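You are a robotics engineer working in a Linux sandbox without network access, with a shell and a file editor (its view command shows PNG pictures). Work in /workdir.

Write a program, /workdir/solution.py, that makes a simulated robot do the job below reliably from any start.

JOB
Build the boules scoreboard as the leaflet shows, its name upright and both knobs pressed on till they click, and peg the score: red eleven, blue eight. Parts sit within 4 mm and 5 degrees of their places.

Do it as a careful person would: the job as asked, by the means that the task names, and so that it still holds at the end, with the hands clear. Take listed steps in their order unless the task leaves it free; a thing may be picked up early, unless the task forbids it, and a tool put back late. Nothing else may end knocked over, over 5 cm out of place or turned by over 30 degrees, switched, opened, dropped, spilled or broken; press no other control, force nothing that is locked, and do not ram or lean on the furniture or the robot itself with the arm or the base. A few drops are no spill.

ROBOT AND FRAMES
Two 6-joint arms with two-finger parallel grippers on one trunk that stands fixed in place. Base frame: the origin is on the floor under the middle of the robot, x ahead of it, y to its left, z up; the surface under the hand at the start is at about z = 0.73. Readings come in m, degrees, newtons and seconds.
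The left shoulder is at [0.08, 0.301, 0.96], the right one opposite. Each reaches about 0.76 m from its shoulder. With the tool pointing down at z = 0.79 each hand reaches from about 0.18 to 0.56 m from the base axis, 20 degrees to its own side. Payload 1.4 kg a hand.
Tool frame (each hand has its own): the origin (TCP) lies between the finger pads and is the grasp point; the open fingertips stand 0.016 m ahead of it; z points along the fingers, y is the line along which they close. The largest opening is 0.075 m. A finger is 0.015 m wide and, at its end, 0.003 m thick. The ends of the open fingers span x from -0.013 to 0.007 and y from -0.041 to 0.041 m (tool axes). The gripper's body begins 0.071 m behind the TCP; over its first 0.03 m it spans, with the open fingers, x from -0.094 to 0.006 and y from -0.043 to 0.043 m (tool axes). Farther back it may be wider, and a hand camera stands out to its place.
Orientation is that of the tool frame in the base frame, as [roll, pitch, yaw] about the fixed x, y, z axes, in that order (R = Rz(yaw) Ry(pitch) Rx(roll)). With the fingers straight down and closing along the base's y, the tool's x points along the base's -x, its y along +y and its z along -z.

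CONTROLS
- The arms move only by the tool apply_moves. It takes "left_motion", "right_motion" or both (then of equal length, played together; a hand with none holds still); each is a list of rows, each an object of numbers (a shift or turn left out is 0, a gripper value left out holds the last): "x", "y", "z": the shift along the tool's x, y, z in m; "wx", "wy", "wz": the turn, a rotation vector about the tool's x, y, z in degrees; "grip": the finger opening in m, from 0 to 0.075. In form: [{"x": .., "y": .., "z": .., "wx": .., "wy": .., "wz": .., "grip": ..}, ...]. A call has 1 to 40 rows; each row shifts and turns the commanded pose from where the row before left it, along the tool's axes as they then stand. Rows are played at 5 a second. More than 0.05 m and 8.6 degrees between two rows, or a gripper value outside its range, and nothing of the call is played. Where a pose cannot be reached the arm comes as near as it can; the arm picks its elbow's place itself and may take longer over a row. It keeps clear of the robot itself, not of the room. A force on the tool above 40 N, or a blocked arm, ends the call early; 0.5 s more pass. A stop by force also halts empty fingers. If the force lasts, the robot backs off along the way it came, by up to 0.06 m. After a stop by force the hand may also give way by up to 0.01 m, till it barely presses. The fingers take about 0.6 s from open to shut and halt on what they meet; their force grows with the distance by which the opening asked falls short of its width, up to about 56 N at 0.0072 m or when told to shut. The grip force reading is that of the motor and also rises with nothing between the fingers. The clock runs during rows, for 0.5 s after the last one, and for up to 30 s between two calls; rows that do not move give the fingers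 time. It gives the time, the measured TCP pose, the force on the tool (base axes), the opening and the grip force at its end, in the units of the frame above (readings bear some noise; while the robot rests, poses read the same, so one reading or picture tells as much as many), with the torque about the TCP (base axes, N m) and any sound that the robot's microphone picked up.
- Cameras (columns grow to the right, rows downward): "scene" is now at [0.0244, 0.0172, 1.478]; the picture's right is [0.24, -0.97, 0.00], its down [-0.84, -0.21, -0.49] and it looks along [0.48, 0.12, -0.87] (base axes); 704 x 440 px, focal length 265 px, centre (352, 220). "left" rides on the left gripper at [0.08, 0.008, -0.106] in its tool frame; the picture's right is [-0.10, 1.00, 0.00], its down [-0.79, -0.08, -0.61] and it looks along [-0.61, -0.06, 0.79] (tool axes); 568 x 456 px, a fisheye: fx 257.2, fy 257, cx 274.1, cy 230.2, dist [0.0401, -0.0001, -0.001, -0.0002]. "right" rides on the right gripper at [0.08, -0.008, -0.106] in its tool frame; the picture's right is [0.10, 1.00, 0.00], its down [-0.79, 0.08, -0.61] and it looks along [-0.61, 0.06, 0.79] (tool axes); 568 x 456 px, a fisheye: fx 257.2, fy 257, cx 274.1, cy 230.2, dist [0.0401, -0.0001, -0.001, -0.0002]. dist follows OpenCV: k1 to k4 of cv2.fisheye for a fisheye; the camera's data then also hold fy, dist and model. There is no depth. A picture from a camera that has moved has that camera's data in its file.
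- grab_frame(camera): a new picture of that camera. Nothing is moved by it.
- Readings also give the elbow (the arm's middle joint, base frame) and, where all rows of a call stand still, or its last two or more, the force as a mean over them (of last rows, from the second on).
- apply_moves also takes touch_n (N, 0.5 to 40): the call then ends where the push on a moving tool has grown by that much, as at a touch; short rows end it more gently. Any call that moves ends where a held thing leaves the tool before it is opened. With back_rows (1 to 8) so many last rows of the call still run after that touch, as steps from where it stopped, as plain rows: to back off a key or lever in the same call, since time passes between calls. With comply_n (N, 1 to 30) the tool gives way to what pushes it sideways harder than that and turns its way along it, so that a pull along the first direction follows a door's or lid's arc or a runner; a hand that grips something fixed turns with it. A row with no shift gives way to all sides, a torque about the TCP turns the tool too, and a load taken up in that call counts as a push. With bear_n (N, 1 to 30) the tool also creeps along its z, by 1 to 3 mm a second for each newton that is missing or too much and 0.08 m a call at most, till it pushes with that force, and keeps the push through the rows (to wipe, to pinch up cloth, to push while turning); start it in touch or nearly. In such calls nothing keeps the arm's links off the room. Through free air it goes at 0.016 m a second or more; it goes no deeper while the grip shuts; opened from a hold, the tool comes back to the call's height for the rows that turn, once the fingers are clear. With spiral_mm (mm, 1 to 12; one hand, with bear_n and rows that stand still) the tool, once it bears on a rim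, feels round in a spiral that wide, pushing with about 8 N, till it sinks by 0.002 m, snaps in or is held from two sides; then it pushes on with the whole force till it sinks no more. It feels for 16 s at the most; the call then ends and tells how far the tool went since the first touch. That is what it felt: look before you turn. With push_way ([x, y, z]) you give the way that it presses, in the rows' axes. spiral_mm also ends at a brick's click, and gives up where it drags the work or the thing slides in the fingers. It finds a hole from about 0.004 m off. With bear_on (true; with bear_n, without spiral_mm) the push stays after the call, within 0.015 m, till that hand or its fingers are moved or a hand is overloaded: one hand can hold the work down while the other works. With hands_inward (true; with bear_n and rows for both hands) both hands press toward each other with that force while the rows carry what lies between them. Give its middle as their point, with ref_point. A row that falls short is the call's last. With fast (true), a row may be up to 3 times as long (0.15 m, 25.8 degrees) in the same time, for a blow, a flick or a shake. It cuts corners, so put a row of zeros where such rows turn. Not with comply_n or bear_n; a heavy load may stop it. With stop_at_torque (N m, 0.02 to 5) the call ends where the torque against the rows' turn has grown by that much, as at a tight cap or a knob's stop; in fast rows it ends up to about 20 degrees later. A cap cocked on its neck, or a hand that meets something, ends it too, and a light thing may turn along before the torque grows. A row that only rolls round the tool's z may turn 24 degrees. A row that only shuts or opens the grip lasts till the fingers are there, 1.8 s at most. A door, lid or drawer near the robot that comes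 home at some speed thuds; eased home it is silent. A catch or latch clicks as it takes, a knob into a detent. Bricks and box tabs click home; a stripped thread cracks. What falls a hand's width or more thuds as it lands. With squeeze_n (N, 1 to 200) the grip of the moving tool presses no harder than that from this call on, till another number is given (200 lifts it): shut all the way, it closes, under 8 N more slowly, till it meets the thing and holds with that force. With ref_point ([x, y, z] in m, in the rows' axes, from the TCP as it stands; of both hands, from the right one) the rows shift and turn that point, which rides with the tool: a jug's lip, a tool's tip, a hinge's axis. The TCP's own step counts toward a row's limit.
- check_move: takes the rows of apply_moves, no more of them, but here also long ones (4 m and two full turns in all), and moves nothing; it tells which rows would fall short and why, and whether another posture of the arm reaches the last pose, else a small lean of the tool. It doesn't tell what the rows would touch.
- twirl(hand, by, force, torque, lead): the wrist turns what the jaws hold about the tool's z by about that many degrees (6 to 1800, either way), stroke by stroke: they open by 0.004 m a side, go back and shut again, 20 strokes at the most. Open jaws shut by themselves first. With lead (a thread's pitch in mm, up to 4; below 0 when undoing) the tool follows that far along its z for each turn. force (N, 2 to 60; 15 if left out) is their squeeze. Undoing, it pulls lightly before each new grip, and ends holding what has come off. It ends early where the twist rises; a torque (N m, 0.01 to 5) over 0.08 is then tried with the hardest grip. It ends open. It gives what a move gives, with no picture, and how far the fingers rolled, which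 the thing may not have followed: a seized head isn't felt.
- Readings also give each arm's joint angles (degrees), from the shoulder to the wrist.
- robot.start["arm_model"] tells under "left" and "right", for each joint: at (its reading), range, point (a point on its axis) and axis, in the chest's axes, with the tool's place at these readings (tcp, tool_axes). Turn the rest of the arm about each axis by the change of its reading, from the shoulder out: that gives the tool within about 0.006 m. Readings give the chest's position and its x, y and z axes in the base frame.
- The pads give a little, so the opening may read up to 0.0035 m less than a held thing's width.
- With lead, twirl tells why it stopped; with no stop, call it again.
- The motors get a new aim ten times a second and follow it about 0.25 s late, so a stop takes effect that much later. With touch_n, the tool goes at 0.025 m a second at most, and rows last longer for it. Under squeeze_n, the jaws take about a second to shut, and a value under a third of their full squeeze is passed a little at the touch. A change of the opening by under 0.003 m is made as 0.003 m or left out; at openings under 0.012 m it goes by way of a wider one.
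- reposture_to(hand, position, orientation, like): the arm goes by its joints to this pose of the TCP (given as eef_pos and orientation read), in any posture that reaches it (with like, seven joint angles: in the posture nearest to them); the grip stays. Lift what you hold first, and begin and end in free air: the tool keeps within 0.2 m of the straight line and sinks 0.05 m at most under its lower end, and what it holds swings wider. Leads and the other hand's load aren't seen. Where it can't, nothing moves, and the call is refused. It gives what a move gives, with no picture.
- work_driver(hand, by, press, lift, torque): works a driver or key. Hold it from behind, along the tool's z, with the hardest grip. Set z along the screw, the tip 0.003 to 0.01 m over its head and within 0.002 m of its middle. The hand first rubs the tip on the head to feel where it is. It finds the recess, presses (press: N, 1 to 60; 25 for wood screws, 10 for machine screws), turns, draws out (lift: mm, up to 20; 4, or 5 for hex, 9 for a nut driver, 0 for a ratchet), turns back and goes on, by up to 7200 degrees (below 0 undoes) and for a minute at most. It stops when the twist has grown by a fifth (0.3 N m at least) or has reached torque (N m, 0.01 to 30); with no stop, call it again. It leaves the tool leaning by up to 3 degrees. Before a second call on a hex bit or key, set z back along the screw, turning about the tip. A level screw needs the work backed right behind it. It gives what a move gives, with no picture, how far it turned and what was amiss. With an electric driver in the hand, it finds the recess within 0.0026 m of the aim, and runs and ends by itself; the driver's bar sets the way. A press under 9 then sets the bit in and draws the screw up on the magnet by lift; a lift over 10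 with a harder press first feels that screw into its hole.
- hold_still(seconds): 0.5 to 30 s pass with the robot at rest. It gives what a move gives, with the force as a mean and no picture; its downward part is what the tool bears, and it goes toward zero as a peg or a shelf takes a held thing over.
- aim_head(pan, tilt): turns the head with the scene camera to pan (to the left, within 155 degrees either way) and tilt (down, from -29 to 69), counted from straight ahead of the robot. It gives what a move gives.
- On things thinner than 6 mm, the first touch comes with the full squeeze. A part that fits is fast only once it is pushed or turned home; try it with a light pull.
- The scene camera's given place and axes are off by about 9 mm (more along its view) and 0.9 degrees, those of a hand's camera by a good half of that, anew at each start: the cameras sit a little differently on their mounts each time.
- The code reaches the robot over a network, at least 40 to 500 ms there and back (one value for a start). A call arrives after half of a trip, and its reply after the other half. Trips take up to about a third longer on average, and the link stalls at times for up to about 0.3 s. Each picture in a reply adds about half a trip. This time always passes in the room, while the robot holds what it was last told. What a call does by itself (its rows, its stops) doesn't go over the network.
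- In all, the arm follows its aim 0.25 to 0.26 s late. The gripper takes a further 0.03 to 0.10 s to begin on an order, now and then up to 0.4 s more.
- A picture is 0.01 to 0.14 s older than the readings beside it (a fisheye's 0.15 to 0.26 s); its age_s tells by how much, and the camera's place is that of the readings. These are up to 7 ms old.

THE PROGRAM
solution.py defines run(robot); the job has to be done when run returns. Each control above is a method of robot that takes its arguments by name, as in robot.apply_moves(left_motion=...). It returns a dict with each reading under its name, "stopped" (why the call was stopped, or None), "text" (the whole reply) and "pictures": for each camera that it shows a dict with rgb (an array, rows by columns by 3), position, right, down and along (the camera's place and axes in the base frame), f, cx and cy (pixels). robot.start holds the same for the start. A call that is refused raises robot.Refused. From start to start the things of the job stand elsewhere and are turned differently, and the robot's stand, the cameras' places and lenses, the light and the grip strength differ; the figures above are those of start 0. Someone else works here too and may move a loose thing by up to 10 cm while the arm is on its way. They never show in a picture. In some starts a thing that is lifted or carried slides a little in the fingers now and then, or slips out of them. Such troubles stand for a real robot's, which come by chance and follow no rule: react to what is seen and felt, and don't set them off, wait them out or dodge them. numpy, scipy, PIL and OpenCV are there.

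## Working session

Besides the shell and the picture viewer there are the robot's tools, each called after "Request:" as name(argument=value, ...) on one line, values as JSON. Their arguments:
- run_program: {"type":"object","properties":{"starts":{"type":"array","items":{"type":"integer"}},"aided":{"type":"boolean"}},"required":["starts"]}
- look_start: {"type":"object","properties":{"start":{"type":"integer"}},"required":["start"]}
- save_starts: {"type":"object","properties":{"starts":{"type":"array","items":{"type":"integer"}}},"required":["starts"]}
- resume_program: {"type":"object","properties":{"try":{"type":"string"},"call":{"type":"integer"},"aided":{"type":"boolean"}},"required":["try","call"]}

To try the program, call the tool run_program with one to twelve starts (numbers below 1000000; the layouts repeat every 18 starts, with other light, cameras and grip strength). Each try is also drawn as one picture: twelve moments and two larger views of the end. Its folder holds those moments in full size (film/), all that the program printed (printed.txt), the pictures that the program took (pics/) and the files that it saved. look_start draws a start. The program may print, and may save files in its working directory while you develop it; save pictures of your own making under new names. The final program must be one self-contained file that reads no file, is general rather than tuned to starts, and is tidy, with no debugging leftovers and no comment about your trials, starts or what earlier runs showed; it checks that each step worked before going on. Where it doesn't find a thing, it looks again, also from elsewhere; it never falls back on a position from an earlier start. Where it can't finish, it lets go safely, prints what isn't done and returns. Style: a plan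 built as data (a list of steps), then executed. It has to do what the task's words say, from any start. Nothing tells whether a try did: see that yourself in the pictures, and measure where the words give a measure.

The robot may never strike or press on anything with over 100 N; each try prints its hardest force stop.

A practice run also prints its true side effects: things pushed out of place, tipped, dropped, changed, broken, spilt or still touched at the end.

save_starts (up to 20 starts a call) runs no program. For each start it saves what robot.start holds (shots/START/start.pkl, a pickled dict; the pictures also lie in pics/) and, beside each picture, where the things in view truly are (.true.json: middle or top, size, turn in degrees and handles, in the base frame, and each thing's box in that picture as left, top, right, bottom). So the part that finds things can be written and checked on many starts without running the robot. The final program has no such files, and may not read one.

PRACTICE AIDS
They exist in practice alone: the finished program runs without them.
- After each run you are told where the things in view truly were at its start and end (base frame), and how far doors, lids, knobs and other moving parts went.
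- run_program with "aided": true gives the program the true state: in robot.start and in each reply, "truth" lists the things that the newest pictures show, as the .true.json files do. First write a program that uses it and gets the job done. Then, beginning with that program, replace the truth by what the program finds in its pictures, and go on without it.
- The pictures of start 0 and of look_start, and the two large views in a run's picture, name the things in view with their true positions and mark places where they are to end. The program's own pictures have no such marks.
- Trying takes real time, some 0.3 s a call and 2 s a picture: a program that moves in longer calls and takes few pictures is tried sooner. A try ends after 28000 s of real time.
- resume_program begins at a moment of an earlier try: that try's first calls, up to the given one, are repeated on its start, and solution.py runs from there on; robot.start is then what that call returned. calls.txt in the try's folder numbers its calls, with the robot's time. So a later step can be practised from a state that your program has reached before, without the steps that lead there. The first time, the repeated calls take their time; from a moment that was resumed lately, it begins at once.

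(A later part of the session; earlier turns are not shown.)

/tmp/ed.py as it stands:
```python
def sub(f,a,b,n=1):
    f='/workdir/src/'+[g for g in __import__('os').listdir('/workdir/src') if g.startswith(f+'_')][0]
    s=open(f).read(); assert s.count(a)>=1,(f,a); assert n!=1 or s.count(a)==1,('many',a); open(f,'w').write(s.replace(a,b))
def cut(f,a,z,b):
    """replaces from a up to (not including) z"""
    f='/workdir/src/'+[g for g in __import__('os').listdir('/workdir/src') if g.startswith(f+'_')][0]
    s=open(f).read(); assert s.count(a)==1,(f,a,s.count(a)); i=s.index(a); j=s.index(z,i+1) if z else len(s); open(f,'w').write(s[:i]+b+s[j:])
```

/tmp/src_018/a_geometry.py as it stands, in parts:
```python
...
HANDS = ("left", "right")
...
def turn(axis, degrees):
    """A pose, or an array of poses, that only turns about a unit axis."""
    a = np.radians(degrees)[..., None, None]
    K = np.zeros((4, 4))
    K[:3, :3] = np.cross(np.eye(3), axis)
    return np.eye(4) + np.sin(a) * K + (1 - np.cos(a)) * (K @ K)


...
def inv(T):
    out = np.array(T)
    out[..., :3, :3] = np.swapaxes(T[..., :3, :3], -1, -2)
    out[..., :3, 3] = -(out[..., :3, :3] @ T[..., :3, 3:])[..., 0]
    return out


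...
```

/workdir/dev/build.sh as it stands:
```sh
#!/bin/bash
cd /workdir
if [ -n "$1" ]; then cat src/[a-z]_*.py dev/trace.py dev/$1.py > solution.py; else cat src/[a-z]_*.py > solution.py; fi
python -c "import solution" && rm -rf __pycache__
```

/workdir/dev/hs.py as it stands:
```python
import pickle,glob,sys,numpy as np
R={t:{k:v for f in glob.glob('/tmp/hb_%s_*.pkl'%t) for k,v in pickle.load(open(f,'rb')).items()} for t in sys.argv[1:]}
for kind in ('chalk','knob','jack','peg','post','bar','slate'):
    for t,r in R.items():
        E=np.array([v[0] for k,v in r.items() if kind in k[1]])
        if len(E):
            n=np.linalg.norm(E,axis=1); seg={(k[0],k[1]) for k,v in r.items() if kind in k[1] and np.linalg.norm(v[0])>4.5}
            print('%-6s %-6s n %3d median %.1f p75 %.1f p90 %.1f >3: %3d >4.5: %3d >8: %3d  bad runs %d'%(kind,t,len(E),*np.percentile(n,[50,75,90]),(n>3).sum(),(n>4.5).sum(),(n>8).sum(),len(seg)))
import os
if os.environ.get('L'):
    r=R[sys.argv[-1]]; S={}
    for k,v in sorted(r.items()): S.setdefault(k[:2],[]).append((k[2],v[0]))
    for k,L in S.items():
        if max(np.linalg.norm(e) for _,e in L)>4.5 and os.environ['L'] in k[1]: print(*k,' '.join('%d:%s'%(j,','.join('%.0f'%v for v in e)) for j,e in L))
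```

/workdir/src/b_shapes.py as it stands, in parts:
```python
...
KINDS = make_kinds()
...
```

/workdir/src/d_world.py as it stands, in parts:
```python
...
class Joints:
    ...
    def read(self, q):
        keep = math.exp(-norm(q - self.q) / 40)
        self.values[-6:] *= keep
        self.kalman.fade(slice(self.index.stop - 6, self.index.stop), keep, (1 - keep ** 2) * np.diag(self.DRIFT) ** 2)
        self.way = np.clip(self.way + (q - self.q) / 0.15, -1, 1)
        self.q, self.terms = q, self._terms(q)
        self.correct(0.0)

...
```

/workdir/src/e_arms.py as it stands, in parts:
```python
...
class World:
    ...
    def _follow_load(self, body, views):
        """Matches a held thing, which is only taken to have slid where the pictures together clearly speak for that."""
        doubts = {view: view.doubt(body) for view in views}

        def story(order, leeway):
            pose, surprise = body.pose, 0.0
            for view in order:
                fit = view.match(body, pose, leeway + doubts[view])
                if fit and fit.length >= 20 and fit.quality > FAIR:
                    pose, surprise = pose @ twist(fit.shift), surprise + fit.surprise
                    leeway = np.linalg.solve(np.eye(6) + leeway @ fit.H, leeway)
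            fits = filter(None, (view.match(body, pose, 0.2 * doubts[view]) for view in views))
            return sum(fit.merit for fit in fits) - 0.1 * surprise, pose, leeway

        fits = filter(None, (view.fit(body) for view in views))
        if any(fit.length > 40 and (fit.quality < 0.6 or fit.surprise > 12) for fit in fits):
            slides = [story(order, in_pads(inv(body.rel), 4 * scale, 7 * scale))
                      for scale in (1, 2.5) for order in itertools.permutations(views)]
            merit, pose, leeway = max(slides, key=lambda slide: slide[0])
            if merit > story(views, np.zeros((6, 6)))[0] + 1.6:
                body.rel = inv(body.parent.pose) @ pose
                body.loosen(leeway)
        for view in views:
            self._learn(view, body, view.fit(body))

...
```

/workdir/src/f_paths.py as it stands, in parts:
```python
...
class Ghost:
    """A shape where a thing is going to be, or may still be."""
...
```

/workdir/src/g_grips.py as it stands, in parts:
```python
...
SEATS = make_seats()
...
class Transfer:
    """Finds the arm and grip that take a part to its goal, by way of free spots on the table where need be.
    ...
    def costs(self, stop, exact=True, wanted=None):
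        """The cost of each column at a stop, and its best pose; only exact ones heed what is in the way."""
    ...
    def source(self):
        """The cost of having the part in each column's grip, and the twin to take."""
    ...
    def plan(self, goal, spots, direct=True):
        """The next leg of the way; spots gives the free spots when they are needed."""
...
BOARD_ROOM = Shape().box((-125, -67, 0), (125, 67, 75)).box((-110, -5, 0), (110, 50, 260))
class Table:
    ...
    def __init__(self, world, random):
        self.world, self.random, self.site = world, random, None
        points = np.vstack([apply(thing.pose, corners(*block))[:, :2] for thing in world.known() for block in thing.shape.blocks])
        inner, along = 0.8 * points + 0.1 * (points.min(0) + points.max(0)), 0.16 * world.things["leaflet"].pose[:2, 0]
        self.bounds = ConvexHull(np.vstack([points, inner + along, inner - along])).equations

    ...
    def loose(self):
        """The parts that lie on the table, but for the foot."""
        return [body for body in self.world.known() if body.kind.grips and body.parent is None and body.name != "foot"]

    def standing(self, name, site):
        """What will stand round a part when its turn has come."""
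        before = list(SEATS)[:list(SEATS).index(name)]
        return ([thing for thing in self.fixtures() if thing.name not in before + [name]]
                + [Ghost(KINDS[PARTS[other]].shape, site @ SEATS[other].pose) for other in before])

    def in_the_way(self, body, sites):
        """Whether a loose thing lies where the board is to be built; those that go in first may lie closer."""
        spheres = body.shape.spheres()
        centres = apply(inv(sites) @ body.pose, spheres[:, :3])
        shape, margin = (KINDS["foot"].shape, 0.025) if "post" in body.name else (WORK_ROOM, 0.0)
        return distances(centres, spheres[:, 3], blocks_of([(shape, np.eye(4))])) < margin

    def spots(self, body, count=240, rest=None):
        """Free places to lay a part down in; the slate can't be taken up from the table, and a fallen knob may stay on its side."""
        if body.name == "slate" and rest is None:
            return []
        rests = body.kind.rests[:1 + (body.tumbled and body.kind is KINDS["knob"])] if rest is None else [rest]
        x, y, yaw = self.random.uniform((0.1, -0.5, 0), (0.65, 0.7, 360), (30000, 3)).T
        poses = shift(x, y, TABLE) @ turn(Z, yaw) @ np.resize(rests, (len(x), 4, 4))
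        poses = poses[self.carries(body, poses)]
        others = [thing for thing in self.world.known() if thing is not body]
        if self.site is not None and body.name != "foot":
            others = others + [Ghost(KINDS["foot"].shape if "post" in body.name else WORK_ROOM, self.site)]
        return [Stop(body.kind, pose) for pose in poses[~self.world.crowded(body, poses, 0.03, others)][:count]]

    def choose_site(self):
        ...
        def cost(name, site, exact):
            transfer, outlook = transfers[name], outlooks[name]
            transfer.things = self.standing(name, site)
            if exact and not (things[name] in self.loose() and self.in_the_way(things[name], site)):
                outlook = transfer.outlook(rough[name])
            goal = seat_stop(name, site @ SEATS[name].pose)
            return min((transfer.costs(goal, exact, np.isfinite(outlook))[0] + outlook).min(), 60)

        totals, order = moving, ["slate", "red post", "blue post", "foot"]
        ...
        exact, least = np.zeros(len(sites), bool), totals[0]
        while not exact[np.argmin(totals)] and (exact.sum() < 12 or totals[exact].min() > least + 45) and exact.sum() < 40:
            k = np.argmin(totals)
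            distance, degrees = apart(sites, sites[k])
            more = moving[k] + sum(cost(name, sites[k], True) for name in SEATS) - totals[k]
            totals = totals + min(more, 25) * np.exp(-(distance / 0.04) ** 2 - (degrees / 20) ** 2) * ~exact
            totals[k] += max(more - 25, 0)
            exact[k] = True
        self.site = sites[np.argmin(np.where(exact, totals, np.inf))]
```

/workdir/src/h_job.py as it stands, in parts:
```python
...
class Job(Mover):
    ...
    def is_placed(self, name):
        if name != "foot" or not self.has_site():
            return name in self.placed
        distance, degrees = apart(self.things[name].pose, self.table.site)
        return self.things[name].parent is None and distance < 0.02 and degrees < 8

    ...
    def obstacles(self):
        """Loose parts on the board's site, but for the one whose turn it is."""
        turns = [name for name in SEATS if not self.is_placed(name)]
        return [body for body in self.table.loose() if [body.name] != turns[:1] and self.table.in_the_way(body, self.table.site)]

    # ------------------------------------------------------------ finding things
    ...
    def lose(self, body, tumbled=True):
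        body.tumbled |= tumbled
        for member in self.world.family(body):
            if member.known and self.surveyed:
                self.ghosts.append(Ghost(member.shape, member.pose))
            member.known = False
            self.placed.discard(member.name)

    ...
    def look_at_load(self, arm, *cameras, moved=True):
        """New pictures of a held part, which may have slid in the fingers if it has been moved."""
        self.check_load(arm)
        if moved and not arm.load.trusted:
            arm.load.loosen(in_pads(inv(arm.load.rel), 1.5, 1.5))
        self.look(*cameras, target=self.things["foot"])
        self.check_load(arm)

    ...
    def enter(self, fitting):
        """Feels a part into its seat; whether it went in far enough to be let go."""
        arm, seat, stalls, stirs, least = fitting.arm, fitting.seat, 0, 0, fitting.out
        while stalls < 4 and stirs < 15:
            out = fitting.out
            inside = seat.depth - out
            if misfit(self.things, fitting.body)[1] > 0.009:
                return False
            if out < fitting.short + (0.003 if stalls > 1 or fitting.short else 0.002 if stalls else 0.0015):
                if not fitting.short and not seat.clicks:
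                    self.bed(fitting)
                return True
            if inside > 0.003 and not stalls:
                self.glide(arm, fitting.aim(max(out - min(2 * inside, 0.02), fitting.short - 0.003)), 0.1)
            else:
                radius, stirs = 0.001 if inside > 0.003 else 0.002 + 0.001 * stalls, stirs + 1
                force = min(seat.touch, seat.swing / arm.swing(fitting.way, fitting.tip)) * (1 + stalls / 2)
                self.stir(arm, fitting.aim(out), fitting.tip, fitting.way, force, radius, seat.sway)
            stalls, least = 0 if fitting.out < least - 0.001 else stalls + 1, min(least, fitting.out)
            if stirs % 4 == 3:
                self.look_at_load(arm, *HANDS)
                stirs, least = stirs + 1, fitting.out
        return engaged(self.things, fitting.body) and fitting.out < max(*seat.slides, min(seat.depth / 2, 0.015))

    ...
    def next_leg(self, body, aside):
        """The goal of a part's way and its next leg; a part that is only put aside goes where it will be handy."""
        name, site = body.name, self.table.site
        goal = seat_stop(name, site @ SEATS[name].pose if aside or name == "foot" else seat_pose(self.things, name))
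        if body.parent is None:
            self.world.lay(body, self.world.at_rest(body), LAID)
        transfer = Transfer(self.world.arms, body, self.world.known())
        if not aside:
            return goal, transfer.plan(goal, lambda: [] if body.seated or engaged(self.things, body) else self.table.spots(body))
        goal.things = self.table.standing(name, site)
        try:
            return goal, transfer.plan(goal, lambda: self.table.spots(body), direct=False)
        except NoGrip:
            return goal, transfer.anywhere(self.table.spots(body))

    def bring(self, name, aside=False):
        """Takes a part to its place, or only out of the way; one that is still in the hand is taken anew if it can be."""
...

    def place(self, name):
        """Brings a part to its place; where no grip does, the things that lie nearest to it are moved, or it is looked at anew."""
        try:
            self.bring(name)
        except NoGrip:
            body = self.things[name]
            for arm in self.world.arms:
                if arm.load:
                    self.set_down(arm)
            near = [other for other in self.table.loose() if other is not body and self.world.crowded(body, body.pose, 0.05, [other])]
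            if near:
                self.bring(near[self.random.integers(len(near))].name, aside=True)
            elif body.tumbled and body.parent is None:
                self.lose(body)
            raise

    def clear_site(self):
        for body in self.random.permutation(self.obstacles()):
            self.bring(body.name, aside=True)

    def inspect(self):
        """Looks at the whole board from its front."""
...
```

```bash
cd /workdir; cat > /tmp/e1.py <<'EOF'
exec(open('/tmp/ed.py').read())
sub('g','''        self.world, self.random, self.site = world, random, None
''','''        self.world, self.random, self.site, self.shut_in = world, random, None, set()
''')
sub('g','''    def spots(self, body, count=240, rest=None):''','''    def board(self, body):
        """The room that the board may take up by the time of a part's turn."""
        return [] if body.name == "foot" else [Ghost(KINDS["foot"].shape if "post" in body.name else BOARD_ROOM, self.site)]

    def spots(self, body, count=240, rest=None):''')
sub('g','''            return min((transfer.costs(goal, exact, np.isfinite(outlook))[0] + outlook).min(), 60)
''','''            return min((transfer.costs(goal, exact, np.isfinite(outlook))[0] + outlook).min() * (1 + (name == "slate")), 60)
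''')
sub('g','''        self.site = sites[np.argmin(np.where(exact, totals, np.inf))]
''','''        self.site = sites[np.argmin(np.where(exact, totals, np.inf))]
        self.shut_in = {body for body in self.loose()
                        if np.isinf(Transfer(self.world.arms, body, fixtures + self.board(body)).source()[0]).all()}
''')
sub('h','''        """Loose parts on the board's site, but for the one whose turn it is."""
        turns = [name for name in SEATS if not self.is_placed(name)]
        return [body for body in self.table.loose() if [body.name] != turns[:1] and self.table.in_the_way(body, self.table.site)]
''','''        """Loose parts on the board's site or shut in by it, but for the one whose turn it is."""
        table, turns = self.table, [name for name in SEATS if not self.is_placed(name)]
        return [body for body in table.loose() if [body.name] != turns[:1] and (body in table.shut_in or table.in_the_way(body, table.site))]
''')
sub('h','''        goal.things = self.table.standing(name, site)
        try:
            return goal, transfer.plan(goal, lambda: self.table.spots(body), direct=False)
''','''        goal.things, spots = self.table.standing(name, site), self.table.spots(body)
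        for spot in spots:
            spot.things = transfer.things + self.table.board(body)
        try:
            return goal, transfer.plan(goal, lambda: spots, direct=False)
''')
sub('h','''    def place(self, name):
        """Brings a part to its place; where no grip does, the things that lie nearest to it are moved, or it is looked at anew."""
        try:
            self.bring(name)
''','''    def place(self, name, aside=False):
        """Brings a part to its place; where no grip does, a thing that lies close by is moved, and it is looked at anew."""
        try:
            self.bring(name, aside)
''')
sub('h','''            elif body.tumbled and body.parent is None:
                self.lose(body)
            raise
''','''            if body.parent is None:
                self.lose(body, tumbled=False)
            raise
''')
sub('h','''            self.bring(body.name, aside=True)

    def inspect''','''            self.table.shut_in.discard(body)
            self.place(body.name, aside=True)

    def inspect''')
sub('h','''                self.look_at_load(arm, *HANDS)
                stirs, least''','''                self.look_at_load(arm, *HANDS, moved=False)
                stirs, least''')
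sub('e','''            merit, pose, leeway = max(slides, key=lambda slide: slide[0])
''','''            # Nothing slides upward.
            slides = [slide for slide in slides if (slide[1] @ inv(body.rel) - body.parent.pose)[2, 3] < 0.003]
            merit, pose, leeway = max(slides, key=lambda slide: slide[0], default=(-np.inf, None, None))
''')
EOF
python /tmp/e1.py; cat dev/fake.py; cat dev/x1.py; cat dev/trace.py; cd dev; python hs.py base2 us2 o50
```

```text
"""A kinematic stand-in: perfect arms, no pictures. Tests the planning."""
from w import *
import traceback
class FakeRobot:
    class Refused(Exception): pass
    def __init__(s,start):
        s.start=start; s.cmd={h:read_pose(start,h) for h in HANDS}; s.gap={h:OPEN for h in HANDS}; s.width=0; s.t=0
    def reply(s):
        r={'stopped':None,'text':'','clock':s.t}
        for h in HANDS:
            r[h+'_eef_pos']=s.cmd[h][:3,3]; r[h+'_orientation']=Rotation.from_matrix(s.cmd[h][:3,:3]).as_euler('xyz',degrees=True); r[h+'_finger_gap']=s.gap[h]; r[h+'_gripper_force']=0; r[h+'_force']=np.zeros(3)
        return r
    def apply_moves(s,**k):
        for h in HANDS:
            for row in k.get(h+'_motion',[]):
                v=[row.get(n,0) for n in ('x','y','z','wx','wy','wz')]
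                assert norm(v[:3])<=0.05 and norm(v[3:])<=8.6, v
                s.cmd[h]=s.cmd[h]@twist(np.r_[v[:3],np.radians(v[3:])]); s.t+=0.2
                if 'grip' in row: s.gap[h]=row['grip'] or s.width
        s.t+=0.5
        return s.reply()
    def hold_still(s,seconds): s.t+=seconds; return s.reply()
def fake_job(i,jog=None):
    w=ideal(i); r=FakeRobot(w.robot.start); w.robot=r; Arm.FRICTION=np.full(6,1e-6); Arm.strain=lambda *a:np.zeros(6)
    job=Job(w); job.log=[]
    for a in w.arms: a.read(r.reply())
    if not w.things['leaflet'].known: w.things['leaflet'].rel=shift(0.7,0.25,.73)@turn(Z,-90)@shift(y=-.096); w.things['leaflet'].known=True
    def look(*c,**k):
        r.t+=1; job.looks+=len(c)
        for b in w.known(): b.fits=[Fit(0,0,0,1,100,0)]
        return []
    job.looks=0; job.look=look
    take=job.take
    def take2(body,leg): r.width=leg.grip.width; job.log.append(body.name[0]+body.name.split()[-1][:2]+':'+leg.arm.hand[0]); return take(body,leg)
    job.take=take2
    def enter(f): job.glide(f.arm,f.aim(f.short)); return True
    job.enter=enter; job.press=lambda f:(setattr(w,'clicks',w.clicks+1),job.log.append('%.0fN'%f.arm.strength(f.arm.q)))
    return job
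def site(job,i):
    f='/tmp/site%d.pkl'%i
    if os.path.exists(f) and not os.environ.get('SITE'): job.table.site=pickle.load(open(f,'rb'))
    else: job.table.choose_site(); pickle.dump(job.table.site,open(f,'wb'))
    job.random=job.table.random=np.random.default_rng(2)
_route=Space.route
def route(s,a,b,r):
    try: return _route(s,a,b,r)
    except NoWay:
        E=np.array([a,b]); print('noway',s.arm.hand,E.round(),s.arm.pose(E)[:,:3,3],'gaps',s.gaps(E),'free',s.freedom(E),flush=True); globals().update(NW=(s,a,b)); raise
Space.route=route
def go(i):
    job=fake_job(i); w=job.world; t0=time.time(); out=''
    try:
        for a in w.arms:
            job.play(a,a.orders(np.linspace(a.q,a.polar(-a.chain.side*heading(a.tool.pose[:3,3]-a.chain.base),0.2,0.99,10),20))); job.park(a)
        job.surveyed=True; job.table=Table(w,job.random); site(job,i); S=job.table.site; out+='(%.2f %.2f) %.0f %.0fs '%(*S[:2,3],heading(S[:3,0]),time.time()-t0)
        if os.environ.get('JOG'):
            n=np.random.default_rng(int(os.environ['JOG'])+i).normal(size=3); job.table.site=S@shift(*n[:2]*0.005)@turn(Z,n[2]*2)
        left=execute(job,PLAN); job.stand_down()
        if left: out+=' FAIL '+left[0].words
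    except Trouble as e: out+=' FAIL %r in %s '%(e,[f.name for f in traceback.extract_tb(e.__traceback__)][1:])
    return '%d: %s n=%d %s | robot %.0fs pics %d cpu %.0fs'%(i,out,len(job.log),' '.join(job.log),w.robot.t,job.looks,time.time()-t0)
if __name__=='__main__':
    from multiprocessing import Pool
    for o in Pool(2).imap(go,[int(a) for a in sys.argv[1:]] or range(18)): print(o,flush=True)

def experiment(robot):
    real_run(robot)


# ---- development only
import pickle, time, traceback, sys
np.set_printoptions(precision=2, suppress=True, linewidth=200)

class Logged:
    def __init__(self, robot):
        self._r, self._f = robot, open('log.pkl', 'wb')
        self.start, self.Refused, self.n, self.pics, self.clock, self.truth = robot.start, robot.Refused, 0, 0, 0.0, {}
        pickle.dump(('start', {}, robot.start), self._f)
    def note(self, *a):
        pickle.dump(('note', a, None), self._f); self._f.flush()
    def __getattr__(self, name):
        def call(**kw):
            self.n += 1
            try:
                r = getattr(self._r, name)(**kw)
            except self.Refused as e:
                pickle.dump((name, kw, {'refused': str(e)}), self._f); say('REFUSED', e)
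                raise
            s = dict(r); self.clock = r.get('clock', self.clock)
            s['pictures'] = {c: dict(p, rgb=cv2.imencode('.png', np.asarray(p['rgb']))[1]) for c, p in r.get('pictures', {}).items()}
            if name != 'grab_frame': s.pop('truth', None)
            else:
                th = r.get('truth') or []
                self.truth[kw['camera']] = th['things'] if isinstance(th, dict) else th
            pickle.dump((name, kw, s), self._f); self._f.flush()
            odd = [k + ': ' + str(v) for k, v in r.items() if 'joints allow' not in k and 'so far' not in k and not k.startswith(('left_', 'right_', 'chest', 'head')) and k not in ('text', 'pictures', 'truth', 'clock', 'stopped')]
            if name != 'grab_frame' and (odd or r['stopped']): say('REPLY', r['stopped'], odd)
            return r
        return call

LOG, DEPTH, TRACE, T0 = None, 0, None, time.time()
def say(*a):
    global TRACE
    TRACE = TRACE or open('trace.txt', 'w')
    print('%4d %4.0f %4.0f' % (LOG.n, LOG.clock, time.time() - T0), ' ' * DEPTH, *a, file=TRACE, flush=True)

def brief(a):
    if isinstance(a, Body): return a.name
    if isinstance(a, Arm): return a.hand
    if isinstance(a, Leg): return '%s grip %s z%s' % (a.arm.hand, (a.grip.pose[:3, 3] * 1e3).round(), a.grip.pose[:3, 2].round(2))
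    if isinstance(a, Fitting): return '%s short %.0f strength %.0f' % (a.body.name, a.short * 1e3, a.arm.strength(a.arm.angles(a.aim(0.0))))
    if isinstance(a, (str, float, int, bool)): return str(a)
    return ''

def traced(cls, name, after=None):
    f = getattr(cls, name)
    def g(self, *a, **k):
        global DEPTH
        if after is None: say(name, *[brief(x) for x in a], *['%s=%s' % (n, brief(v)) for n, v in k.items()])
        DEPTH += 1; n0 = LOG.n
        try:
            r = f(self, *a, **k)
        except Trouble as e:
            say('!', name, repr(e)); raise
        finally:
            DEPTH -= 1
        if after: after(self, r, LOG.n - n0, *a, **k)
        return r
    setattr(cls, name, g)

def snapshot(w):
    return dict(things={n: (b.pose, b.known, getattr(b.parent, 'name', None) if isinstance(b.parent, Body) else 'hand' if b.parent else None) for n, b in w.things.items()},
                cameras={n: c.pose for n, c in w.cameras.items()}, tools={a.hand: a.tool.pose for a in w.arms}, q={a.hand: a.q for a in w.arms})

def off_seat(job, body):
    if body.name not in SEATS or body.name == 'foot' or not job.table: return ''
    S = seat_pose(job.things, body.name); F = job.things['foot'].pose[:3, :3]
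    if norm(S[:3, 3] - body.pose[:3, 3]) > 0.22: return ''
    P = min((body.pose @ t for t in body.kind.twins), key=lambda P: apart(P, S)[1])
    return '%s off %s rot %s' % (body.name, F.T @ (P[:3, 3] - S[:3, 3]) * 1e3, np.degrees(F.T @ untwist(P @ inv(S))[3:]))

def after_look(job, views, n, *cams, target=None):
    w = job.world; LOG.note('look', cams, snapshot(w))
    short = lambda n: n[0] + n.split()[-1][:3] if ' ' in n else n[:4]
    say('look', ','.join(cams), ' '.join('%s %s' % (short(b.name), '/'.join('%.0f' % (100 * f.quality) + ('!' if f.surprise > 20 else '') for f in b.fits)) for b in w.known() if b.fits),
        *[off_seat(job, b) for b in w.known() if (b.parent and not isinstance(b.parent, Body)) or (b.seated and b.name not in job.placed)])

def after_settle(job, r, n, arm, pose, tolerance, way, point=(0, 0, 0)):
    say('settle', n, 'miss', ((apply(arm.tool.pose, point) - apply(pose, point)) * 1e3).round(1), 'deg %.2f' % apart(pose, arm.tool.pose)[1], 'trim', arm.trim.round(1))

FIT = None
def state(job, arm):
    f = FIT
    if f is None or f.arm is not arm or arm.load is not f.body: return ''
    R = f.home[:3, :3]; A = f.aim(0.0)
    return 'tip %s rot %s' % ((R.T @ (apply(arm.tool.pose, f.tip) - apply(A, f.tip)) * 1e3).round(1), np.degrees(R.T @ untwist(arm.tool.pose @ inv(A))[3:]).round(1))

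def after_glide(job, r, n, arm, pose, pace=0.25):
    say('glide miss', ((arm.tool.pose[:3, 3] - pose[:3, 3]) * 1e3).round(1), 'deg %.1f' % apart(pose, arm.tool.pose)[1], state(job, arm))

def after_stir(job, r, n, arm, pose, point, way, force, radius, sway=0):
    say('stir %.1fN r%.0f' % (force, radius * 1e3), state(job, arm))

def after_relax(job, r, n, arm, force=None):
    say('relax', state(job, arm))

def after_play(job, r, n, arm, *a, **k):
    if sys._getframe(2).f_code.co_name == 'press': say('push', state(job, arm), 'F', r[arm.hand + '_force'], 'lead', (arm.order - arm.joints.q).round(1))

_fit = Fitting.__init__
def _fit2(self, *a, **k):
    global FIT
    _fit(self, *a, **k); FIT = self
Fitting.__init__ = _fit2

def after_fingers(job, r, n, arm, gap, **k):
    say('fingers %.1f -> %.1f force %.0f' % (gap * 1e3, arm.gap * 1e3, r[arm.hand + '_gripper_force']))

def after_search(w, r, n, body, *a, **k):
    say('search', body.name, r, body.centre[:2] * 1e3 if r else '')

def world_state(w):
    M = w.kalman.members
    return dict(P=w.kalman.P.copy(), whites={n: w.whites.get(c) for n, c in w.cameras.items()}, loads=[(a.load and a.load.name, a.burden, a.grip) for a in w.arms], gaps=[a.gap for a in w.arms],
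                members=[(m.values, m.way, m.q) if isinstance(m, Joints) else (M.index(m.parent) if m.parent else None, m.rel, getattr(m, 'known', None)) for m in M])
EVENTS, LOOKING = [], False
def log_states():
    settle, look = Frame.settle, Job.look
    def settle2(self, parent, rel, covariance):
        if isinstance(self, Body) and not LOOKING and self.name != 'jaws':
            M = self.kalman.members; EVENTS.append((LOG.n, self.name, M.index(parent) if parent else None, rel, covariance))
        settle(self, parent, rel, covariance)
    def look2(job, *cams, **k):
        global LOOKING
        LOG.note('state', cams, dict(world_state(job.world), events=list(EVENTS), site=job.table and job.table.site, placed=set(job.placed), tumbled=[b.name for b in job.things.values() if b.tumbled])); EVENTS.clear(); LOOKING = True
        try: return look(job, *cams, **k)
        finally: LOOKING = False
    Frame.settle, Job.look = settle2, look2
def install():
    log_states()
    for n in ('survey', 'take', 'put', 'insert', 'enter', 'bring', 'release', 'observe', 'clear_site', 'find', 'withdraw', 'press', 'set_down', 'verify', 'inspect', 'lose', 'stand_down', 'place'):
        if hasattr(Job, n): traced(Job, n)
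    traced(Job, 'look', after_look); traced(Job, 'settle', after_settle); traced(Job, 'glide', after_glide); traced(Job, 'fingers', after_fingers)
    traced(Job, 'stir', after_stir); traced(Job, 'relax', after_relax); traced(Job, 'play', after_play)
    traced(World, 'search', after_search); traced(World, 'spot', lambda w, r, n, body, *a: say('spot', body.name, r))
    for s in PLAN: s.action = getattr(Job, s.action.__name__)
    traced(Table, 'choose_site', lambda t, r, n: say('site', t.site[:2, 3], heading(t.site[:3, 0])))

real_run = run
def run(robot):
    global LOG
    LOG = Logged(robot); install()
    try:
        experiment(LOG)
    except Exception:
        say(traceback.format_exc()); print(traceback.format_exc()[-300:])
knob   base2  n 121 median 1.3 p75 1.7 p90 2.9 >3:  12 >4.5:   6 >8:   0  bad runs 3
knob   us2    n 121 median 1.3 p75 1.8 p90 3.0 >3:  13 >4.5:   6 >8:   0  bad runs 3
jack   base2  n  61 median 1.2 p75 1.7 p90 4.1 >3:   8 >4.5:   5 >8:   0  bad runs 3
jack   us2    n  61 median 1.2 p75 1.7 p90 4.3 >3:   8 >4.5:   5 >8:   0  bad runs 3
peg    base2  n 108 median 0.8 p75 1.4 p90 3.0 >3:  11 >4.5:   6 >8:   0  bad runs 5
peg    us2    n 108 median 0.8 p75 1.4 p90 3.3 >3:  12 >4.5:   6 >8:   0  bad runs 5
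post   base2  n 150 median 1.0 p75 1.4 p90 2.6 >3:  14 >4.5:   6 >8:   3  bad runs 4
post   us2    n 150 median 1.0 p75 1.4 p90 2.9 >3:  15 >4.5:   4 >8:   3  bad runs 3
bar    base2  n  63 median 1.2 p75 1.4 p90 2.0 >3:   0 >4.5:   0 >8:   0  bad runs 0
bar    us2    n  63 median 1.2 p75 1.4 p90 2.0 >3:   0 >4.5:   0 >8:   0  bad runs 0
slate  base2  n  14 median 1.9 p75 2.4 p90 4.6 >3:   3 >4.5:   3 >8:   0  bad runs 3
```

```bash
cd /workdir; dev/build.sh x1; head -30 dev/w.py; cd dev; (SITE=1 python -u fake.py > /tmp/fake1.txt 2>&1 &) ; sleep 570; cat /tmp/fake1.txt; python hs.py base2 us2 o50
```

```text
import os
os.environ['OMP_NUM_THREADS']=os.environ['OPENBLAS_NUM_THREADS']='1'
from lib import *
cv2.setNumThreads(1)
for f in sorted(glob.glob('/workdir/src/[a-z]_*.py')): exec(compile(open(f).read(),f,'exec'))
def lying(x,y,yaw,z,c,cx=0): return shift(x,y,z)@turn(Z,yaw)@turn(X,-90)@shift(x=-cx,z=-c)
def place(t):
    n=t['name']; x,y,z=t['centre']; yaw=t['yaw']
    if n=='red score post': return 'red',lying(x,y,yaw,.739,.0885,.003)
    if n=='blue score post': return 'blue',lying(x,y,yaw,.739,.0885,-.003)
    if n=='score peg': return 'peg',lying(x,y,yaw,.737,-.001)
    if 'leaflet' in n: return 'leaflet',shift(x,y,.73)@turn(Z,yaw)@shift(y=-.096)
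    k={'scoreboard foot':'foot','name bar':'bar','ball knob':'knob','slate holder':'holder','slate':'slate','chalk stick':'chalk','jack ball':'jack'}.get(n)
    return k,shift(x,y,t['foot_top_z'][0]+.015*(k=='jack'))@turn(Z,yaw)
def overlay(v,bodies=None,sc=2,crop=None,up=True):
    im=cv2.resize(v.picture.rgb.astype(np.uint8),None,fx=sc,fy=sc,interpolation=cv2.INTER_CUBIC)
    for b in v.world.known() if bodies is None else bodies:
        M=inv(v.camera.pose)@b.pose; rows=v._outline(b,M)
        for a,c in zip(v.picture.project(apply(M,rows[:,:3])),rows[:,3]):
            cv2.circle(im,(int(((a[0]+0.5)*sc-0.5)*8),int(((a[1]+0.5)*sc-0.5)*8)),5,(0,255,0) if c else (0,255,255),-1,cv2.LINE_AA,3)
    if crop: im=im[int(crop[1]*sc):int(crop[3]*sc),int(crop[0]*sc):int(crop[2]*sc)]
    return im[::-1,::-1].copy() if v.picture.bend is not None and up else im
class Stub:
    def __init__(s,start): s.start=start
def truth_world(i):
    start,P,T=survey(i); w=World(Stub(start)); free=dict(w.things)
    for t in sorted(T,key=lambda t:t['name']!='slate holder'):
        k,p=place(t); n=[n for n in free if PARTS[n]==k][0]; b=free.pop(n)
        if b.parent is None: w.lay(b,p,spread((1,1,.1),(.05,.05,.7)))
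        b.known=True
0: (0.40 0.25) -20 104s  n=18 nba:l ffo:l rpo:l rpo:r bpo:l bpo:l ssl:l nba:l fkn:l 41N skn:l 35N cch:r jja:l fpe:r fpe:r spe:r spe:l | robot 990s pics 125 cpu 189s
1: (0.50 0.27) -130 110s  n=17 bpo:l ffo:l rpo:l rpo:l bpo:l ssl:l nba:l fkn:l 29N skn:r skn:l 35N cch:l jja:l fpe:r fpe:l spe:l | robot 1009s pics 120 cpu 173s
2: (0.38 0.17) -50 62s  n=15 nba:l ffo:l rpo:l rpo:l bpo:l ssl:l nba:l fkn:l 35N skn:l 35N cch:r jja:l fpe:l spe:r | robot 784s pics 110 cpu 92s
3: (0.44 0.07) -70 36s  n=16 nba:l ffo:l rpo:l bpo:l bpo:l ssl:l nba:l fkn:r fkn:l 31N skn:r 27N cch:r jja:r fpe:l spe:r | robot 903s pics 115 cpu 75s
4: (0.42 0.20) -60 54s  n=19 bpo:l ffo:l rpo:l bpo:l bpo:l ssl:l nba:l fkn:r fkn:l 35N skn:r skn:l 35N cch:r jja:l fpe:r fpe:r spe:l spe:r | robot 1028s pics 130 cpu 123s
5: (0.38 0.42) 0 37s  n=15 nba:l skn:l ffo:l rpo:l bpo:l ssl:l nba:l fkn:l 35N skn:l 35N cch:l jja:l fpe:l spe:l | robot 775s pics 110 cpu 61s
6: (0.42 0.07) -130 50s  n=17 ffo:l rpo:l bpo:l ssl:r nba:r fkn:r fkn:l 35N skn:l skn:r 35N cch:l jja:r fpe:l fpe:l spe:r spe:l | robot 946s pics 120 cpu 127s
7: (0.48 -0.03) -110 35s  n=17 fpe:r spe:r ffo:l rpo:l bpo:l bpo:l ssl:r nba:r fkn:r fkn:l 26N skn:r 35N cch:r jja:r fpe:r spe:r | robot 958s pics 120 cpu 75s
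8: (0.42 0.02) -110 51s  n=15 fpe:r spe:r ffo:l rpo:l bpo:l ssl:r nba:r fkn:l 22N skn:r 35N cch:r jja:r fpe:r spe:l | robot 859s pics 110 cpu 112s
9: (0.44 -0.00) -100 51s  n=15 fpe:r ffo:r rpo:l bpo:l ssl:r nba:l fkn:l 35N skn:r 35N cch:r jja:r fpe:r spe:r spe:r | robot 863s pics 110 cpu 97s
knob   base2  n 121 median 1.3 p75 1.7 p90 2.9 >3:  12 >4.5:   6 >8:   0  bad runs 3
knob   us2    n 121 median 1.3 p75 1.8 p90 3.0 >3:  13 >4.5:   6 >8:   0  bad runs 3
knob   o50    n 121 median 1.3 p75 1.7 p90 2.5 >3:  10 >4.5:   5 >8:   0  bad runs 3
jack   base2  n  61 median 1.2 p75 1.7 p90 4.1 >3:   8 >4.5:   5 >8:   0  bad runs 3
jack   us2    n  61 median 1.2 p75 1.7 p90 4.3 >3:   8 >4.5:   5 >8:   0  bad runs 3
jack   o50    n  61 median 1.1 p75 1.7 p90 3.4 >3:   8 >4.5:   2 >8:   0  bad runs 2
peg    base2  n 108 median 0.8 p75 1.4 p90 3.0 >3:  11 >4.5:   6 >8:   0  bad runs 5
peg    us2    n 108 median 0.8 p75 1.4 p90 3.3 >3:  12 >4.5:   6 >8:   0  bad runs 5
peg    o50    n 108 median 0.9 p75 1.5 p90 3.0 >3:  11 >4.5:   6 >8:   0  bad runs 4
post   base2  n 150 median 1.0 p75 1.4 p90 2.6 >3:  14 >4.5:   6 >8:   3  bad runs 4
post   us2    n 150 median 1.0 p75 1.4 p90 2.9 >3:  15 >4.5:   4 >8:   3  bad runs 3
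post   o50    n 150 median 1.0 p75 1.4 p90 2.4 >3:  13 >4.5:   5 >8:   3  bad runs 4
bar    base2  n  63 median 1.2 p75 1.4 p90 2.0 >3:   0 >4.5:   0 >8:   0  bad runs 0
bar    us2    n  63 median 1.2 p75 1.4 p90 2.0 >3:   0 >4.5:   0 >8:   0  bad runs 0
bar    o50    n  63 median 1.2 p75 1.4 p90 2.0 >3:   0 >4.5:   0 >8:   0  bad runs 0
slate  base2  n  14 median 1.9 p75 2.4 p90 4.6 >3:   3 >4.5:   3 >8:   0  bad runs 3
```

```bash
cd /workdir; cat src/b_shapes.py
```

```text
# ---------------------------------------------------------------- the parts' models (millimetres)

MM = 0.001
CUES = ("crease", "hole", "dark", "steel", "white", "wood", "red", "blue", "yellow", "orange", "brown")


class Shape:
    """A thing's looks and bulk: edges to find in pictures, and convex solids. Built in millimetres."""

    def __init__(self):
        self.solids, self.blocks, self.rods, self.balls = [], [], [], []
        self.edges = np.zeros((0, 17))

    def solid(self, vertices):
        vertices = np.asarray(vertices, float) * MM
        planes = ConvexHull(vertices).equations
        self.solids.append(planes[np.unique(planes.round(5), axis=0, return_index=True)[1]])
        self.blocks.append((vertices.min(0), vertices.max(0)))
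        return self

    @property
    def middle(self):
        return np.mean(self.blocks[0], axis=0)

    def spheres(self):
        """Centres and radii of spheres that fill the blocks."""
        rows = []
        for low, high in self.blocks:
            radius = (high - low).min() / 2
            counts = np.ceil((high - low - 2 * radius) / max(1.6 * radius, 0.012) - 1e-6).astype(int) + 1
            centres = grid(*[np.linspace(a + radius, b - radius, n) for a, b, n in zip(low, high, counts)])
            rows.append(np.column_stack(centres + [np.full(counts.prod(), radius)]))
        return np.vstack(rows)

    def _edge(self, points, along, out, face, other, cue):
        columns = [np.broadcast_to(np.asarray(v, float), points.shape) for v in (along, out, face, other)]
        labels = np.tile([CUES.index(cue), norm(points[1] - points[0]) * MM], (len(points), 1))
        self.edges = np.vstack([self.edges, np.hstack([points * MM, labels] + columns)])

    def line(self, a, b, out, face, other, cue, gap=4):
        """A straight edge between two faces; out points away from the stuff that cue names."""
        a, b = np.asarray(a, float), np.asarray(b, float)
        points = np.linspace(a, b, max(3, round(norm(b - a) / gap)) + 2)[1:-1]
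        self._edge(points, unit(b - a), out, face, other, cue)
        return self

    def box(self, low, high, cue=None, skip=()):
        """skip names the faces, like "-z", whose edges don't show."""
        ends = np.array([low, high], float)
        for u, i, j in itertools.product(range(3), (0, 1), (0, 1)):
            v = (u + 1) % 3
            if cue and "-+"[i] + "xyz"[u] not in skip and "-+"[j] + "xyz"[v] not in skip:
                a, b = ends.copy()
                a[u] = b[u] = ends[i, u]
                a[v] = b[v] = ends[j, v]
                one, two = np.eye(3)[u] * (2 * i - 1), np.eye(3)[v] * (2 * j - 1)
                self.line(a, b, one + two, one, two, cue)
        return self.solid(corners(low, high))

    def patch(self, centre, u, v, cue, gap=2):
        """A rectangle with the half sides u and v, in the face that looks along u x v."""
        face = unit(np.cross(u, v))
        for out, along in ((u, v), (-u, v), (v, u), (-v, u)):
            self.line(centre + out - along, centre + out + along, out, face, face, cue, gap)
        return self

    def hole(self, centre, face, radius, count):
        rim = circle(face, count)
        self._edge(centre + radius * rim, np.cross(face, rim), rim, face, face, "hole")
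        return self

    def rod(self, x, y, low, high, radius, cue, rims=()):
        """An upright cylinder; rims lists the ends (-1, 1) that show."""
        self.rods.append((np.array([x, y, low]) * MM, np.array([x, y, high]) * MM, radius * MM, CUES.index(cue)))
        ring = circle(Z, 24)
        for end in rims:
            centre = np.array([x, y, high if end > 0 else low])
            self._edge(centre + radius * ring, np.cross(Z, ring), ring + end * Z, end * Z, ring, cue)
        return self.solid(np.vstack([radius * circle(Z, 12) + (x, y, z) for z in (low, high)]))

    def ball(self, z, radius, cue):
        self.balls.append((z * MM * Z, radius * MM, CUES.index(cue)))
        return self.solid(np.vstack([radius * (math.cos(a) * circle(Z, 8) + math.sin(a) * Z) + z * Z
                                     for a in (-1.3, -0.65, 0, 0.65, 1.3)]))

    def outline(self, eye):
        """The edge points that face an eye, as rows of place, cue, spacing, direction and outward way."""
        E = self.edges.copy()
        view = unit(eye - E[:, :3])
        facing = np.sort([(view * E[:, 11:14]).sum(1), (view * E[:, 14:17]).sum(1)], axis=0)
        flat = (E[:, 11:14] * E[:, 14:17]).sum(1) > 0.99
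        E[(facing[0] > 0) & ~flat, 3] = CUES.index("crease")
        rows = [E[np.where(flat | (facing[0] > 0), facing[0] > 0.15, facing[1] > 0), :11]]
        for a, b, radius, cue in self.rods:
            off = (eye - a) * (1, 1, 0)
            c = min(radius / max(norm(off), 1e-6), 1.0)
            line = np.linspace(a, b, max(3, round(norm(b - a) / 0.002)) + 2)[1:-1]
            for side in (-1, 1) if c < 0.9 else ():
                out = c * unit(off) + side * math.sqrt(1 - c * c) * np.cross(Z, unit(off))
                rows.append(np.hstack([line + radius * out, np.tile(np.r_[cue, 0.002, Z, out], (len(line), 1))]))
        for centre, radius, cue in self.balls:
            view, c = unit(eye - centre), min(radius / norm(eye - centre), 0.99)
            ring = circle(view, 48)
            out = c * view + math.sqrt(1 - c * c) * ring
            rows.append(np.hstack([centre + radius * out, np.tile([cue, radius / 8], (48, 1)), np.cross(view, ring), out]))
        return np.vstack(rows)

    def hides(self, eye, points, grow):
        """Which points lie in or behind the solids, grown by so much, as seen from the eye."""
        hidden = np.zeros(len(points), bool)
        for planes in self.solids:
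            start = planes[:, :3] @ eye + planes[:, 3] - grow
            if start.max() > 0:
                slope = (points - eye) @ planes[:, :3].T + 1e-12
                t = -start / slope
                hidden |= np.where(slope < 0, t, 0).max(1) < np.where(slope >= 0, t, 1).min(1).clip(0, 1)
        return hidden


FOOT_TOP, HOLDER_TOP, POST_HEIGHT, BAR_HEIGHT, TENON = 25.6, 22.0, 165.0, 24.0, 18.0
SIDE = {"red": -1, "blue": 1}
CHALK_HOLE, RING = (25.0, -26.0), (-25.0, -26.0)


def mortise(colour):
    return np.array([65.0 * SIDE[colour], 22.0, FOOT_TOP])


def score_hole(points):
    """Even scores run up a post's left side and odd ones up its right."""
    return np.array([10.0 if points % 2 else -10.0, -9.0, 16.0 + 21.0 * (points // 2)])


def foot_shape():
    """It stands on z = 0 with its front to -y; so do the other parts."""
    shape = Shape().box((-110, -52, 0), (110, 52, FOOT_TOP), "wood")
    for colour in SIDE:
        shape.patch(mortise(colour), 16.5 * X, 6.3 * Y, "hole")
    return shape.hole(np.r_[CHALK_HOLE, FOOT_TOP], Z, 6.4, 20).rod(*RING, FOOT_TOP, 31, 15, "crease", (1,))


def post_shape(colour):
    left, right = sorted((20 * SIDE[colour], -26 * SIDE[colour]))
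    shape = Shape().box((left, -9, 0), (right, 9, POST_HEIGHT), colour)
    for points in range(14):
        shape.hole(score_hole(points), -Y, 2.7, 8)
    return shape.box((-16, -6, -TENON), (16, 6, 0), "wood", ("+z",)).rod(0, 0, POST_HEIGHT, POST_HEIGHT + 34, 4, "wood")


def bar_shape():
    shape = Shape().box((-95, -12, 0), (95, 12, BAR_HEIGHT), "wood")
    for x in (-65, 65):
        shape.hole(np.array([x, 0, BAR_HEIGHT]), Z, 4.4, 16).hole(x * X, -Z, 4.4, 16)
    return shape


def leaflet_shape():
    """A panel that leans back from its lower edge; its brown plan view stands out."""
    up = np.array([0, math.sin(math.radians(28)), math.cos(math.radians(28))])
    plan = 101.5 * X + 50 * up
    shape = Shape().patch(153 * up, 210 * X, 149 * up, "white", 12).patch(plan, 72.5 * X, 34 * up, "wood", 4)
    shape.solid([plan + x * X + h * up + y * Y for x in (-72.5, 72.5) for h in (-34, 34) for y in (0, 5)])
    for k in range(8):
        shape.solid([x * X + (37.7 * k + h) * up + y * Y for x in (-210, 210) for h in (0, 37.7) for y in (0, 170 - 22 * k)])
    return shape


@dataclass
class Grip:
    pose: np.ndarray         # the tool's, in the thing's frame
    width: float
    cost: float


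def pinches(width, points, closing, ahead, tilts, pads, cost):
    """Grips that close along an axis, tilted about it from ahead, with a point at a place (x, z) on the pads."""
    grips = []
    for point, tilt, (x, z), side in itertools.product(points, tilts, pads, (1, -1)):
        way = turn(closing, tilt)[:3, :3] @ ahead
        pose = frame([np.cross(side * closing, way), side * closing, way], np.array(point) * MM) @ shift(-x * MM, 0, -z * MM)
        grips.append(Grip(pose, width * MM, cost(point, tilt) + 0.1 * (z - pads[0][1])))
    return grips


def resting(shape, *turns):
    """The shape, turned in these ways, with its middle over the origin and its lowest point on z = 0."""
    poses = []
    for T in turns:
        T = T @ move(-shape.middle)
        lowest = min(apply(T, corners(*block))[:, 2].min() for block in shape.blocks)
        poses.append(shift(z=-lowest) @ T)
    return poses


@dataclass(eq=False)
class Kind:
    """What is known of a kind of thing beforehand."""
    shape: Shape
    cue: str                 # the stuff that it is sought by
    rests: list              # how it can lie on the table, the usual way first
    twins: np.ndarray        # turns that leave it the same
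    grips: list = ()
    squeeze: float = 50.0
    weight: float = 0.1
    spare: float = 0.008     # between it and each open finger
    contrast: float = 1.0    # how well its edges show


SAME, HALVES, ROUND = turn(Z, [0]), turn(Z, [0, 180]), turn(Z, np.arange(0, 360, 15))
UPRIGHT, LYING = np.eye(4), turn(X, -90)


def make_kinds():
    foot, bar, holder = foot_shape(), bar_shape(), Shape().box((-110, -25, 0), (110, 25, HOLDER_TOP), "brown")
    slate, leaflet = Shape().box((-43.5, -3, 0), (43.5, 3, 160), "dark"), leaflet_shape()
    jack, chalk = Shape().ball(0, 15, "orange"), Shape().rod(0, 0, 0, 60, 6, "white", (-1, 1))
    knob = Shape().ball(19, 15, "steel").rod(0, 0, 0, 10, 12.5, "steel", (-1,))
    peg = Shape().rod(0, 0, -15.7, 0, 7.2, "yellow", (-1, 1)).rod(0, 0, -17.3, -15.7, 5.6, "yellow", (-1,)).rod(0, 0, 0, 16, 2.5, "wood", (1,))
    walls = [pinches(2 * half, [(x, y, FOOT_TOP) for x in (-65, 65)], Y, -Z, span(30, 5), [(-4, -0.5)], lambda p, t: abs(t) / 12)
             for y, half in ((40.1, 11.9), (-18.1, 33.9))]
    kinds = {
        "foot": Kind(foot, "wood", resting(foot, UPRIGHT), SAME, walls[0] + walls[1], 200, 4.8, 0.0035),
        "bar": Kind(bar, "wood", resting(bar, UPRIGHT, LYING), HALVES,
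                    pinches(24, [(x, 0, 12) for x in span(30, 15)], Y, -Z, span(60, 10), [(0, 4), (0, 8)], lambda p, t: abs(p[0]) / 30),
                    200, 0.8),
        "holder": Kind(holder, "brown", resting(holder, UPRIGHT), SAME),
        "leaflet": Kind(leaflet, "wood", resting(leaflet, UPRIGHT), SAME),
        "slate": Kind(slate, "dark", resting(slate, LYING, UPRIGHT), HALVES,
                      pinches(6, [(x, 0, z) for x in span(24, 12) for z in (146, 153)], Y, -Z, span(80, 5), [(0, 3)],
                              lambda p, t: abs(p[0]) / 30 + (p[2] - 146) / 20), 200, 2.2),
        "jack": Kind(jack, "orange", resting(jack, UPRIGHT), (ROUND[:, None] @ turn(X, span(60, 15))).reshape(-1, 4, 4),
                     pinches(30, [(0, 0, 0)], X, -Z, [0], [(0, 4), (0, 8)], lambda p, t: 0), 25),
        "chalk": Kind(chalk, "white", resting(chalk, LYING, UPRIGHT), ROUND,
                      pinches(12, [(0, 0, 44), (0, 0, 52)], X, -Z, np.arange(0, 121, 10), [(0, 4), (0, 9), (2, 11.5)],
                              lambda p, t: (p[2] - 44) / 20)
                      + pinches(60, [(0, 0, 30)], Z, Y, span(40, 10), [(1, 9)], lambda p, t: 3), 35),
        "knob": Kind(knob, "steel", resting(knob, UPRIGHT, turn(X, -82)), ROUND,
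                     pinches(30, [(0, 0, 19)], X, -Z, np.r_[0:41:10, 46, 52, 60:101:10], [(-1, 2), (0, 7)], lambda p, t: t / 60)
                     + pinches(34, [(0, 0, 17)], Z, Y, span(30, 15), [(0, 4)], lambda p, t: 2)
                     + pinches(37, [(1, 0, 16)], unit(X - Z), Y, span(30, 15), [(0, 4)], lambda p, t: 4)
                     + pinches(37, [(-1, 0, 16)], unit(X + Z), Y, span(30, 15), [(0, 4)], lambda p, t: 4),
                     200, 0.6, contrast=0.92),
        "peg": Kind(peg, "yellow", resting(peg, LYING, UPRIGHT), ROUND,
                    pinches(14, [(0, 0, -12), (0, 0, -9)], X, Z, np.arange(40, 131, 5), [(1, 9), (2, 11), (3, 12)], lambda p, t: t / 60)
                    + pinches(33.5, [(0, 0, -0.75)], Z, Y, span(40, 10), [(1, 8)], lambda p, t: 2), 40, contrast=0.87),
    }
    for colour in SIDE:
        post = post_shape(colour)
        kinds[colour] = Kind(post, colour, resting(post, *(LYING @ turn(Z, [0, 180, 90, -90]))), SAME,
                             pinches(46, [(-3 * SIDE[colour], 0, z) for z in range(30, 141, 15)], X, Y, np.arange(-70, 41, 5),
                                     [(0, 4), (0, 8)], lambda p, t: abs(p[2] - 70) / 60), 200, 0.95)
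    return kinds


KINDS = make_kinds()
PARTS = {"foot": "foot", "red post": "red", "blue post": "blue", "holder": "holder", "name bar": "bar", "slate": "slate",
         "leaflet": "leaflet", "jack": "jack", "chalk": "chalk", "first knob": "knob", "second knob": "knob",
         "first peg": "peg", "second peg": "peg"}
IN_HOLDER = {"slate": (-55, 0, 6), "chalk": (32, 0, 6), "jack": (86, 0, 37)}


# ---------------------------------------------------------------- the robot's model

OPEN = 0.075
CAMERA_MOUNTS = {"left": twist(np.r_[0.0795, 0.0078, -0.1068, np.radians([-28.5, -31.4, 91.7])]),
                 "right": twist(np.r_[0.0795, -0.0076, -0.1059, np.radians([-30.6, -27.75, 81.05])])}
JAW_OUTLINE = [
    [(-42.7, -37.5, -39.1), (-16.3, -37.5, -0.8), (-3.7, -37.5, 13.2), (5.6, -37.5, 13.4)],
    [(7.2, -39.6, 13.5), (8, -44.2, -14.3), (7.9, -61.8, -55.9), (7.2, -62.5, -63.5), (-21.4, -63, -63.3)],
    [(7.2, 37.5, 14.1), (-3.9, 37.5, 13.9), (-16.7, 37.5, 0.6), (-28, 37.5, -17.3)],
    [(-25.3, 59.4, -70.5), (6.2, 61.2, -69.1), (4.7, 62.2, -51.8), (7.2, 59.6, -49.1), (7.4, 44.5, -13.8), (7.3, 39.9, 12.3)],
    [(7.4, 26.4, -65.2), (8.2, 5, -65.7)],
    [(-41, -30.2, -98.6), (-39.3, -29.1, -89.2)],
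    [(-31.7, 27.3, -91.2), (-30.9, 27.7, -99.4)],
]
FINGER_PROFILE = [(14, -5, 3), (6, -12, 5), (-4, -20, 7), (-15, -27, 10), (-29, -37, 16), (-45, -48, 22), (-61, -62, 26)]
PALM = Shape().box((-94, -43, -105), (8, 43, -64)).rod(-44, 0, -215, -105, 31, "dark").box((-14, -22, -135), (101, 22, -110))
FINGERS = {side: Shape().solid([(x, side * y, z) for z, far, thick in FINGER_PROFILE + [(-70, -62, 25)]
                                for x, y in ((far, 0), (8, 0), (8, thick - 1), (0.4 * far, thick - 1))]) for side in (-1, 1)}
TRUNK = Shape().box((-70, -450, 815), (165, 450, 892)).box((-60, -45, 892), (40, 45, 1330))
LIMB, WRIST = Shape().box((-20, -42, -42), (280, 42, 42)), Shape().box((-30, -35, -35), (100, 35, 95))


def jaw_shape(hand):
    """The open jaws' outline as their own camera sees it; the right hand mirrors the left."""
    shape, mirror = Shape(), 1 if hand == "left" else -1
    for line in JAW_OUTLINE:
        line = np.array(line) * (1, mirror, 1)
        for a, b in zip(line, line[1:]):
            view = unit(CAMERA_MOUNTS[hand][:3, 3] / MM - a)
            shape.line(a, b, mirror * np.cross(b - a, view), view, view, "dark", 2.5)
    return shape
```

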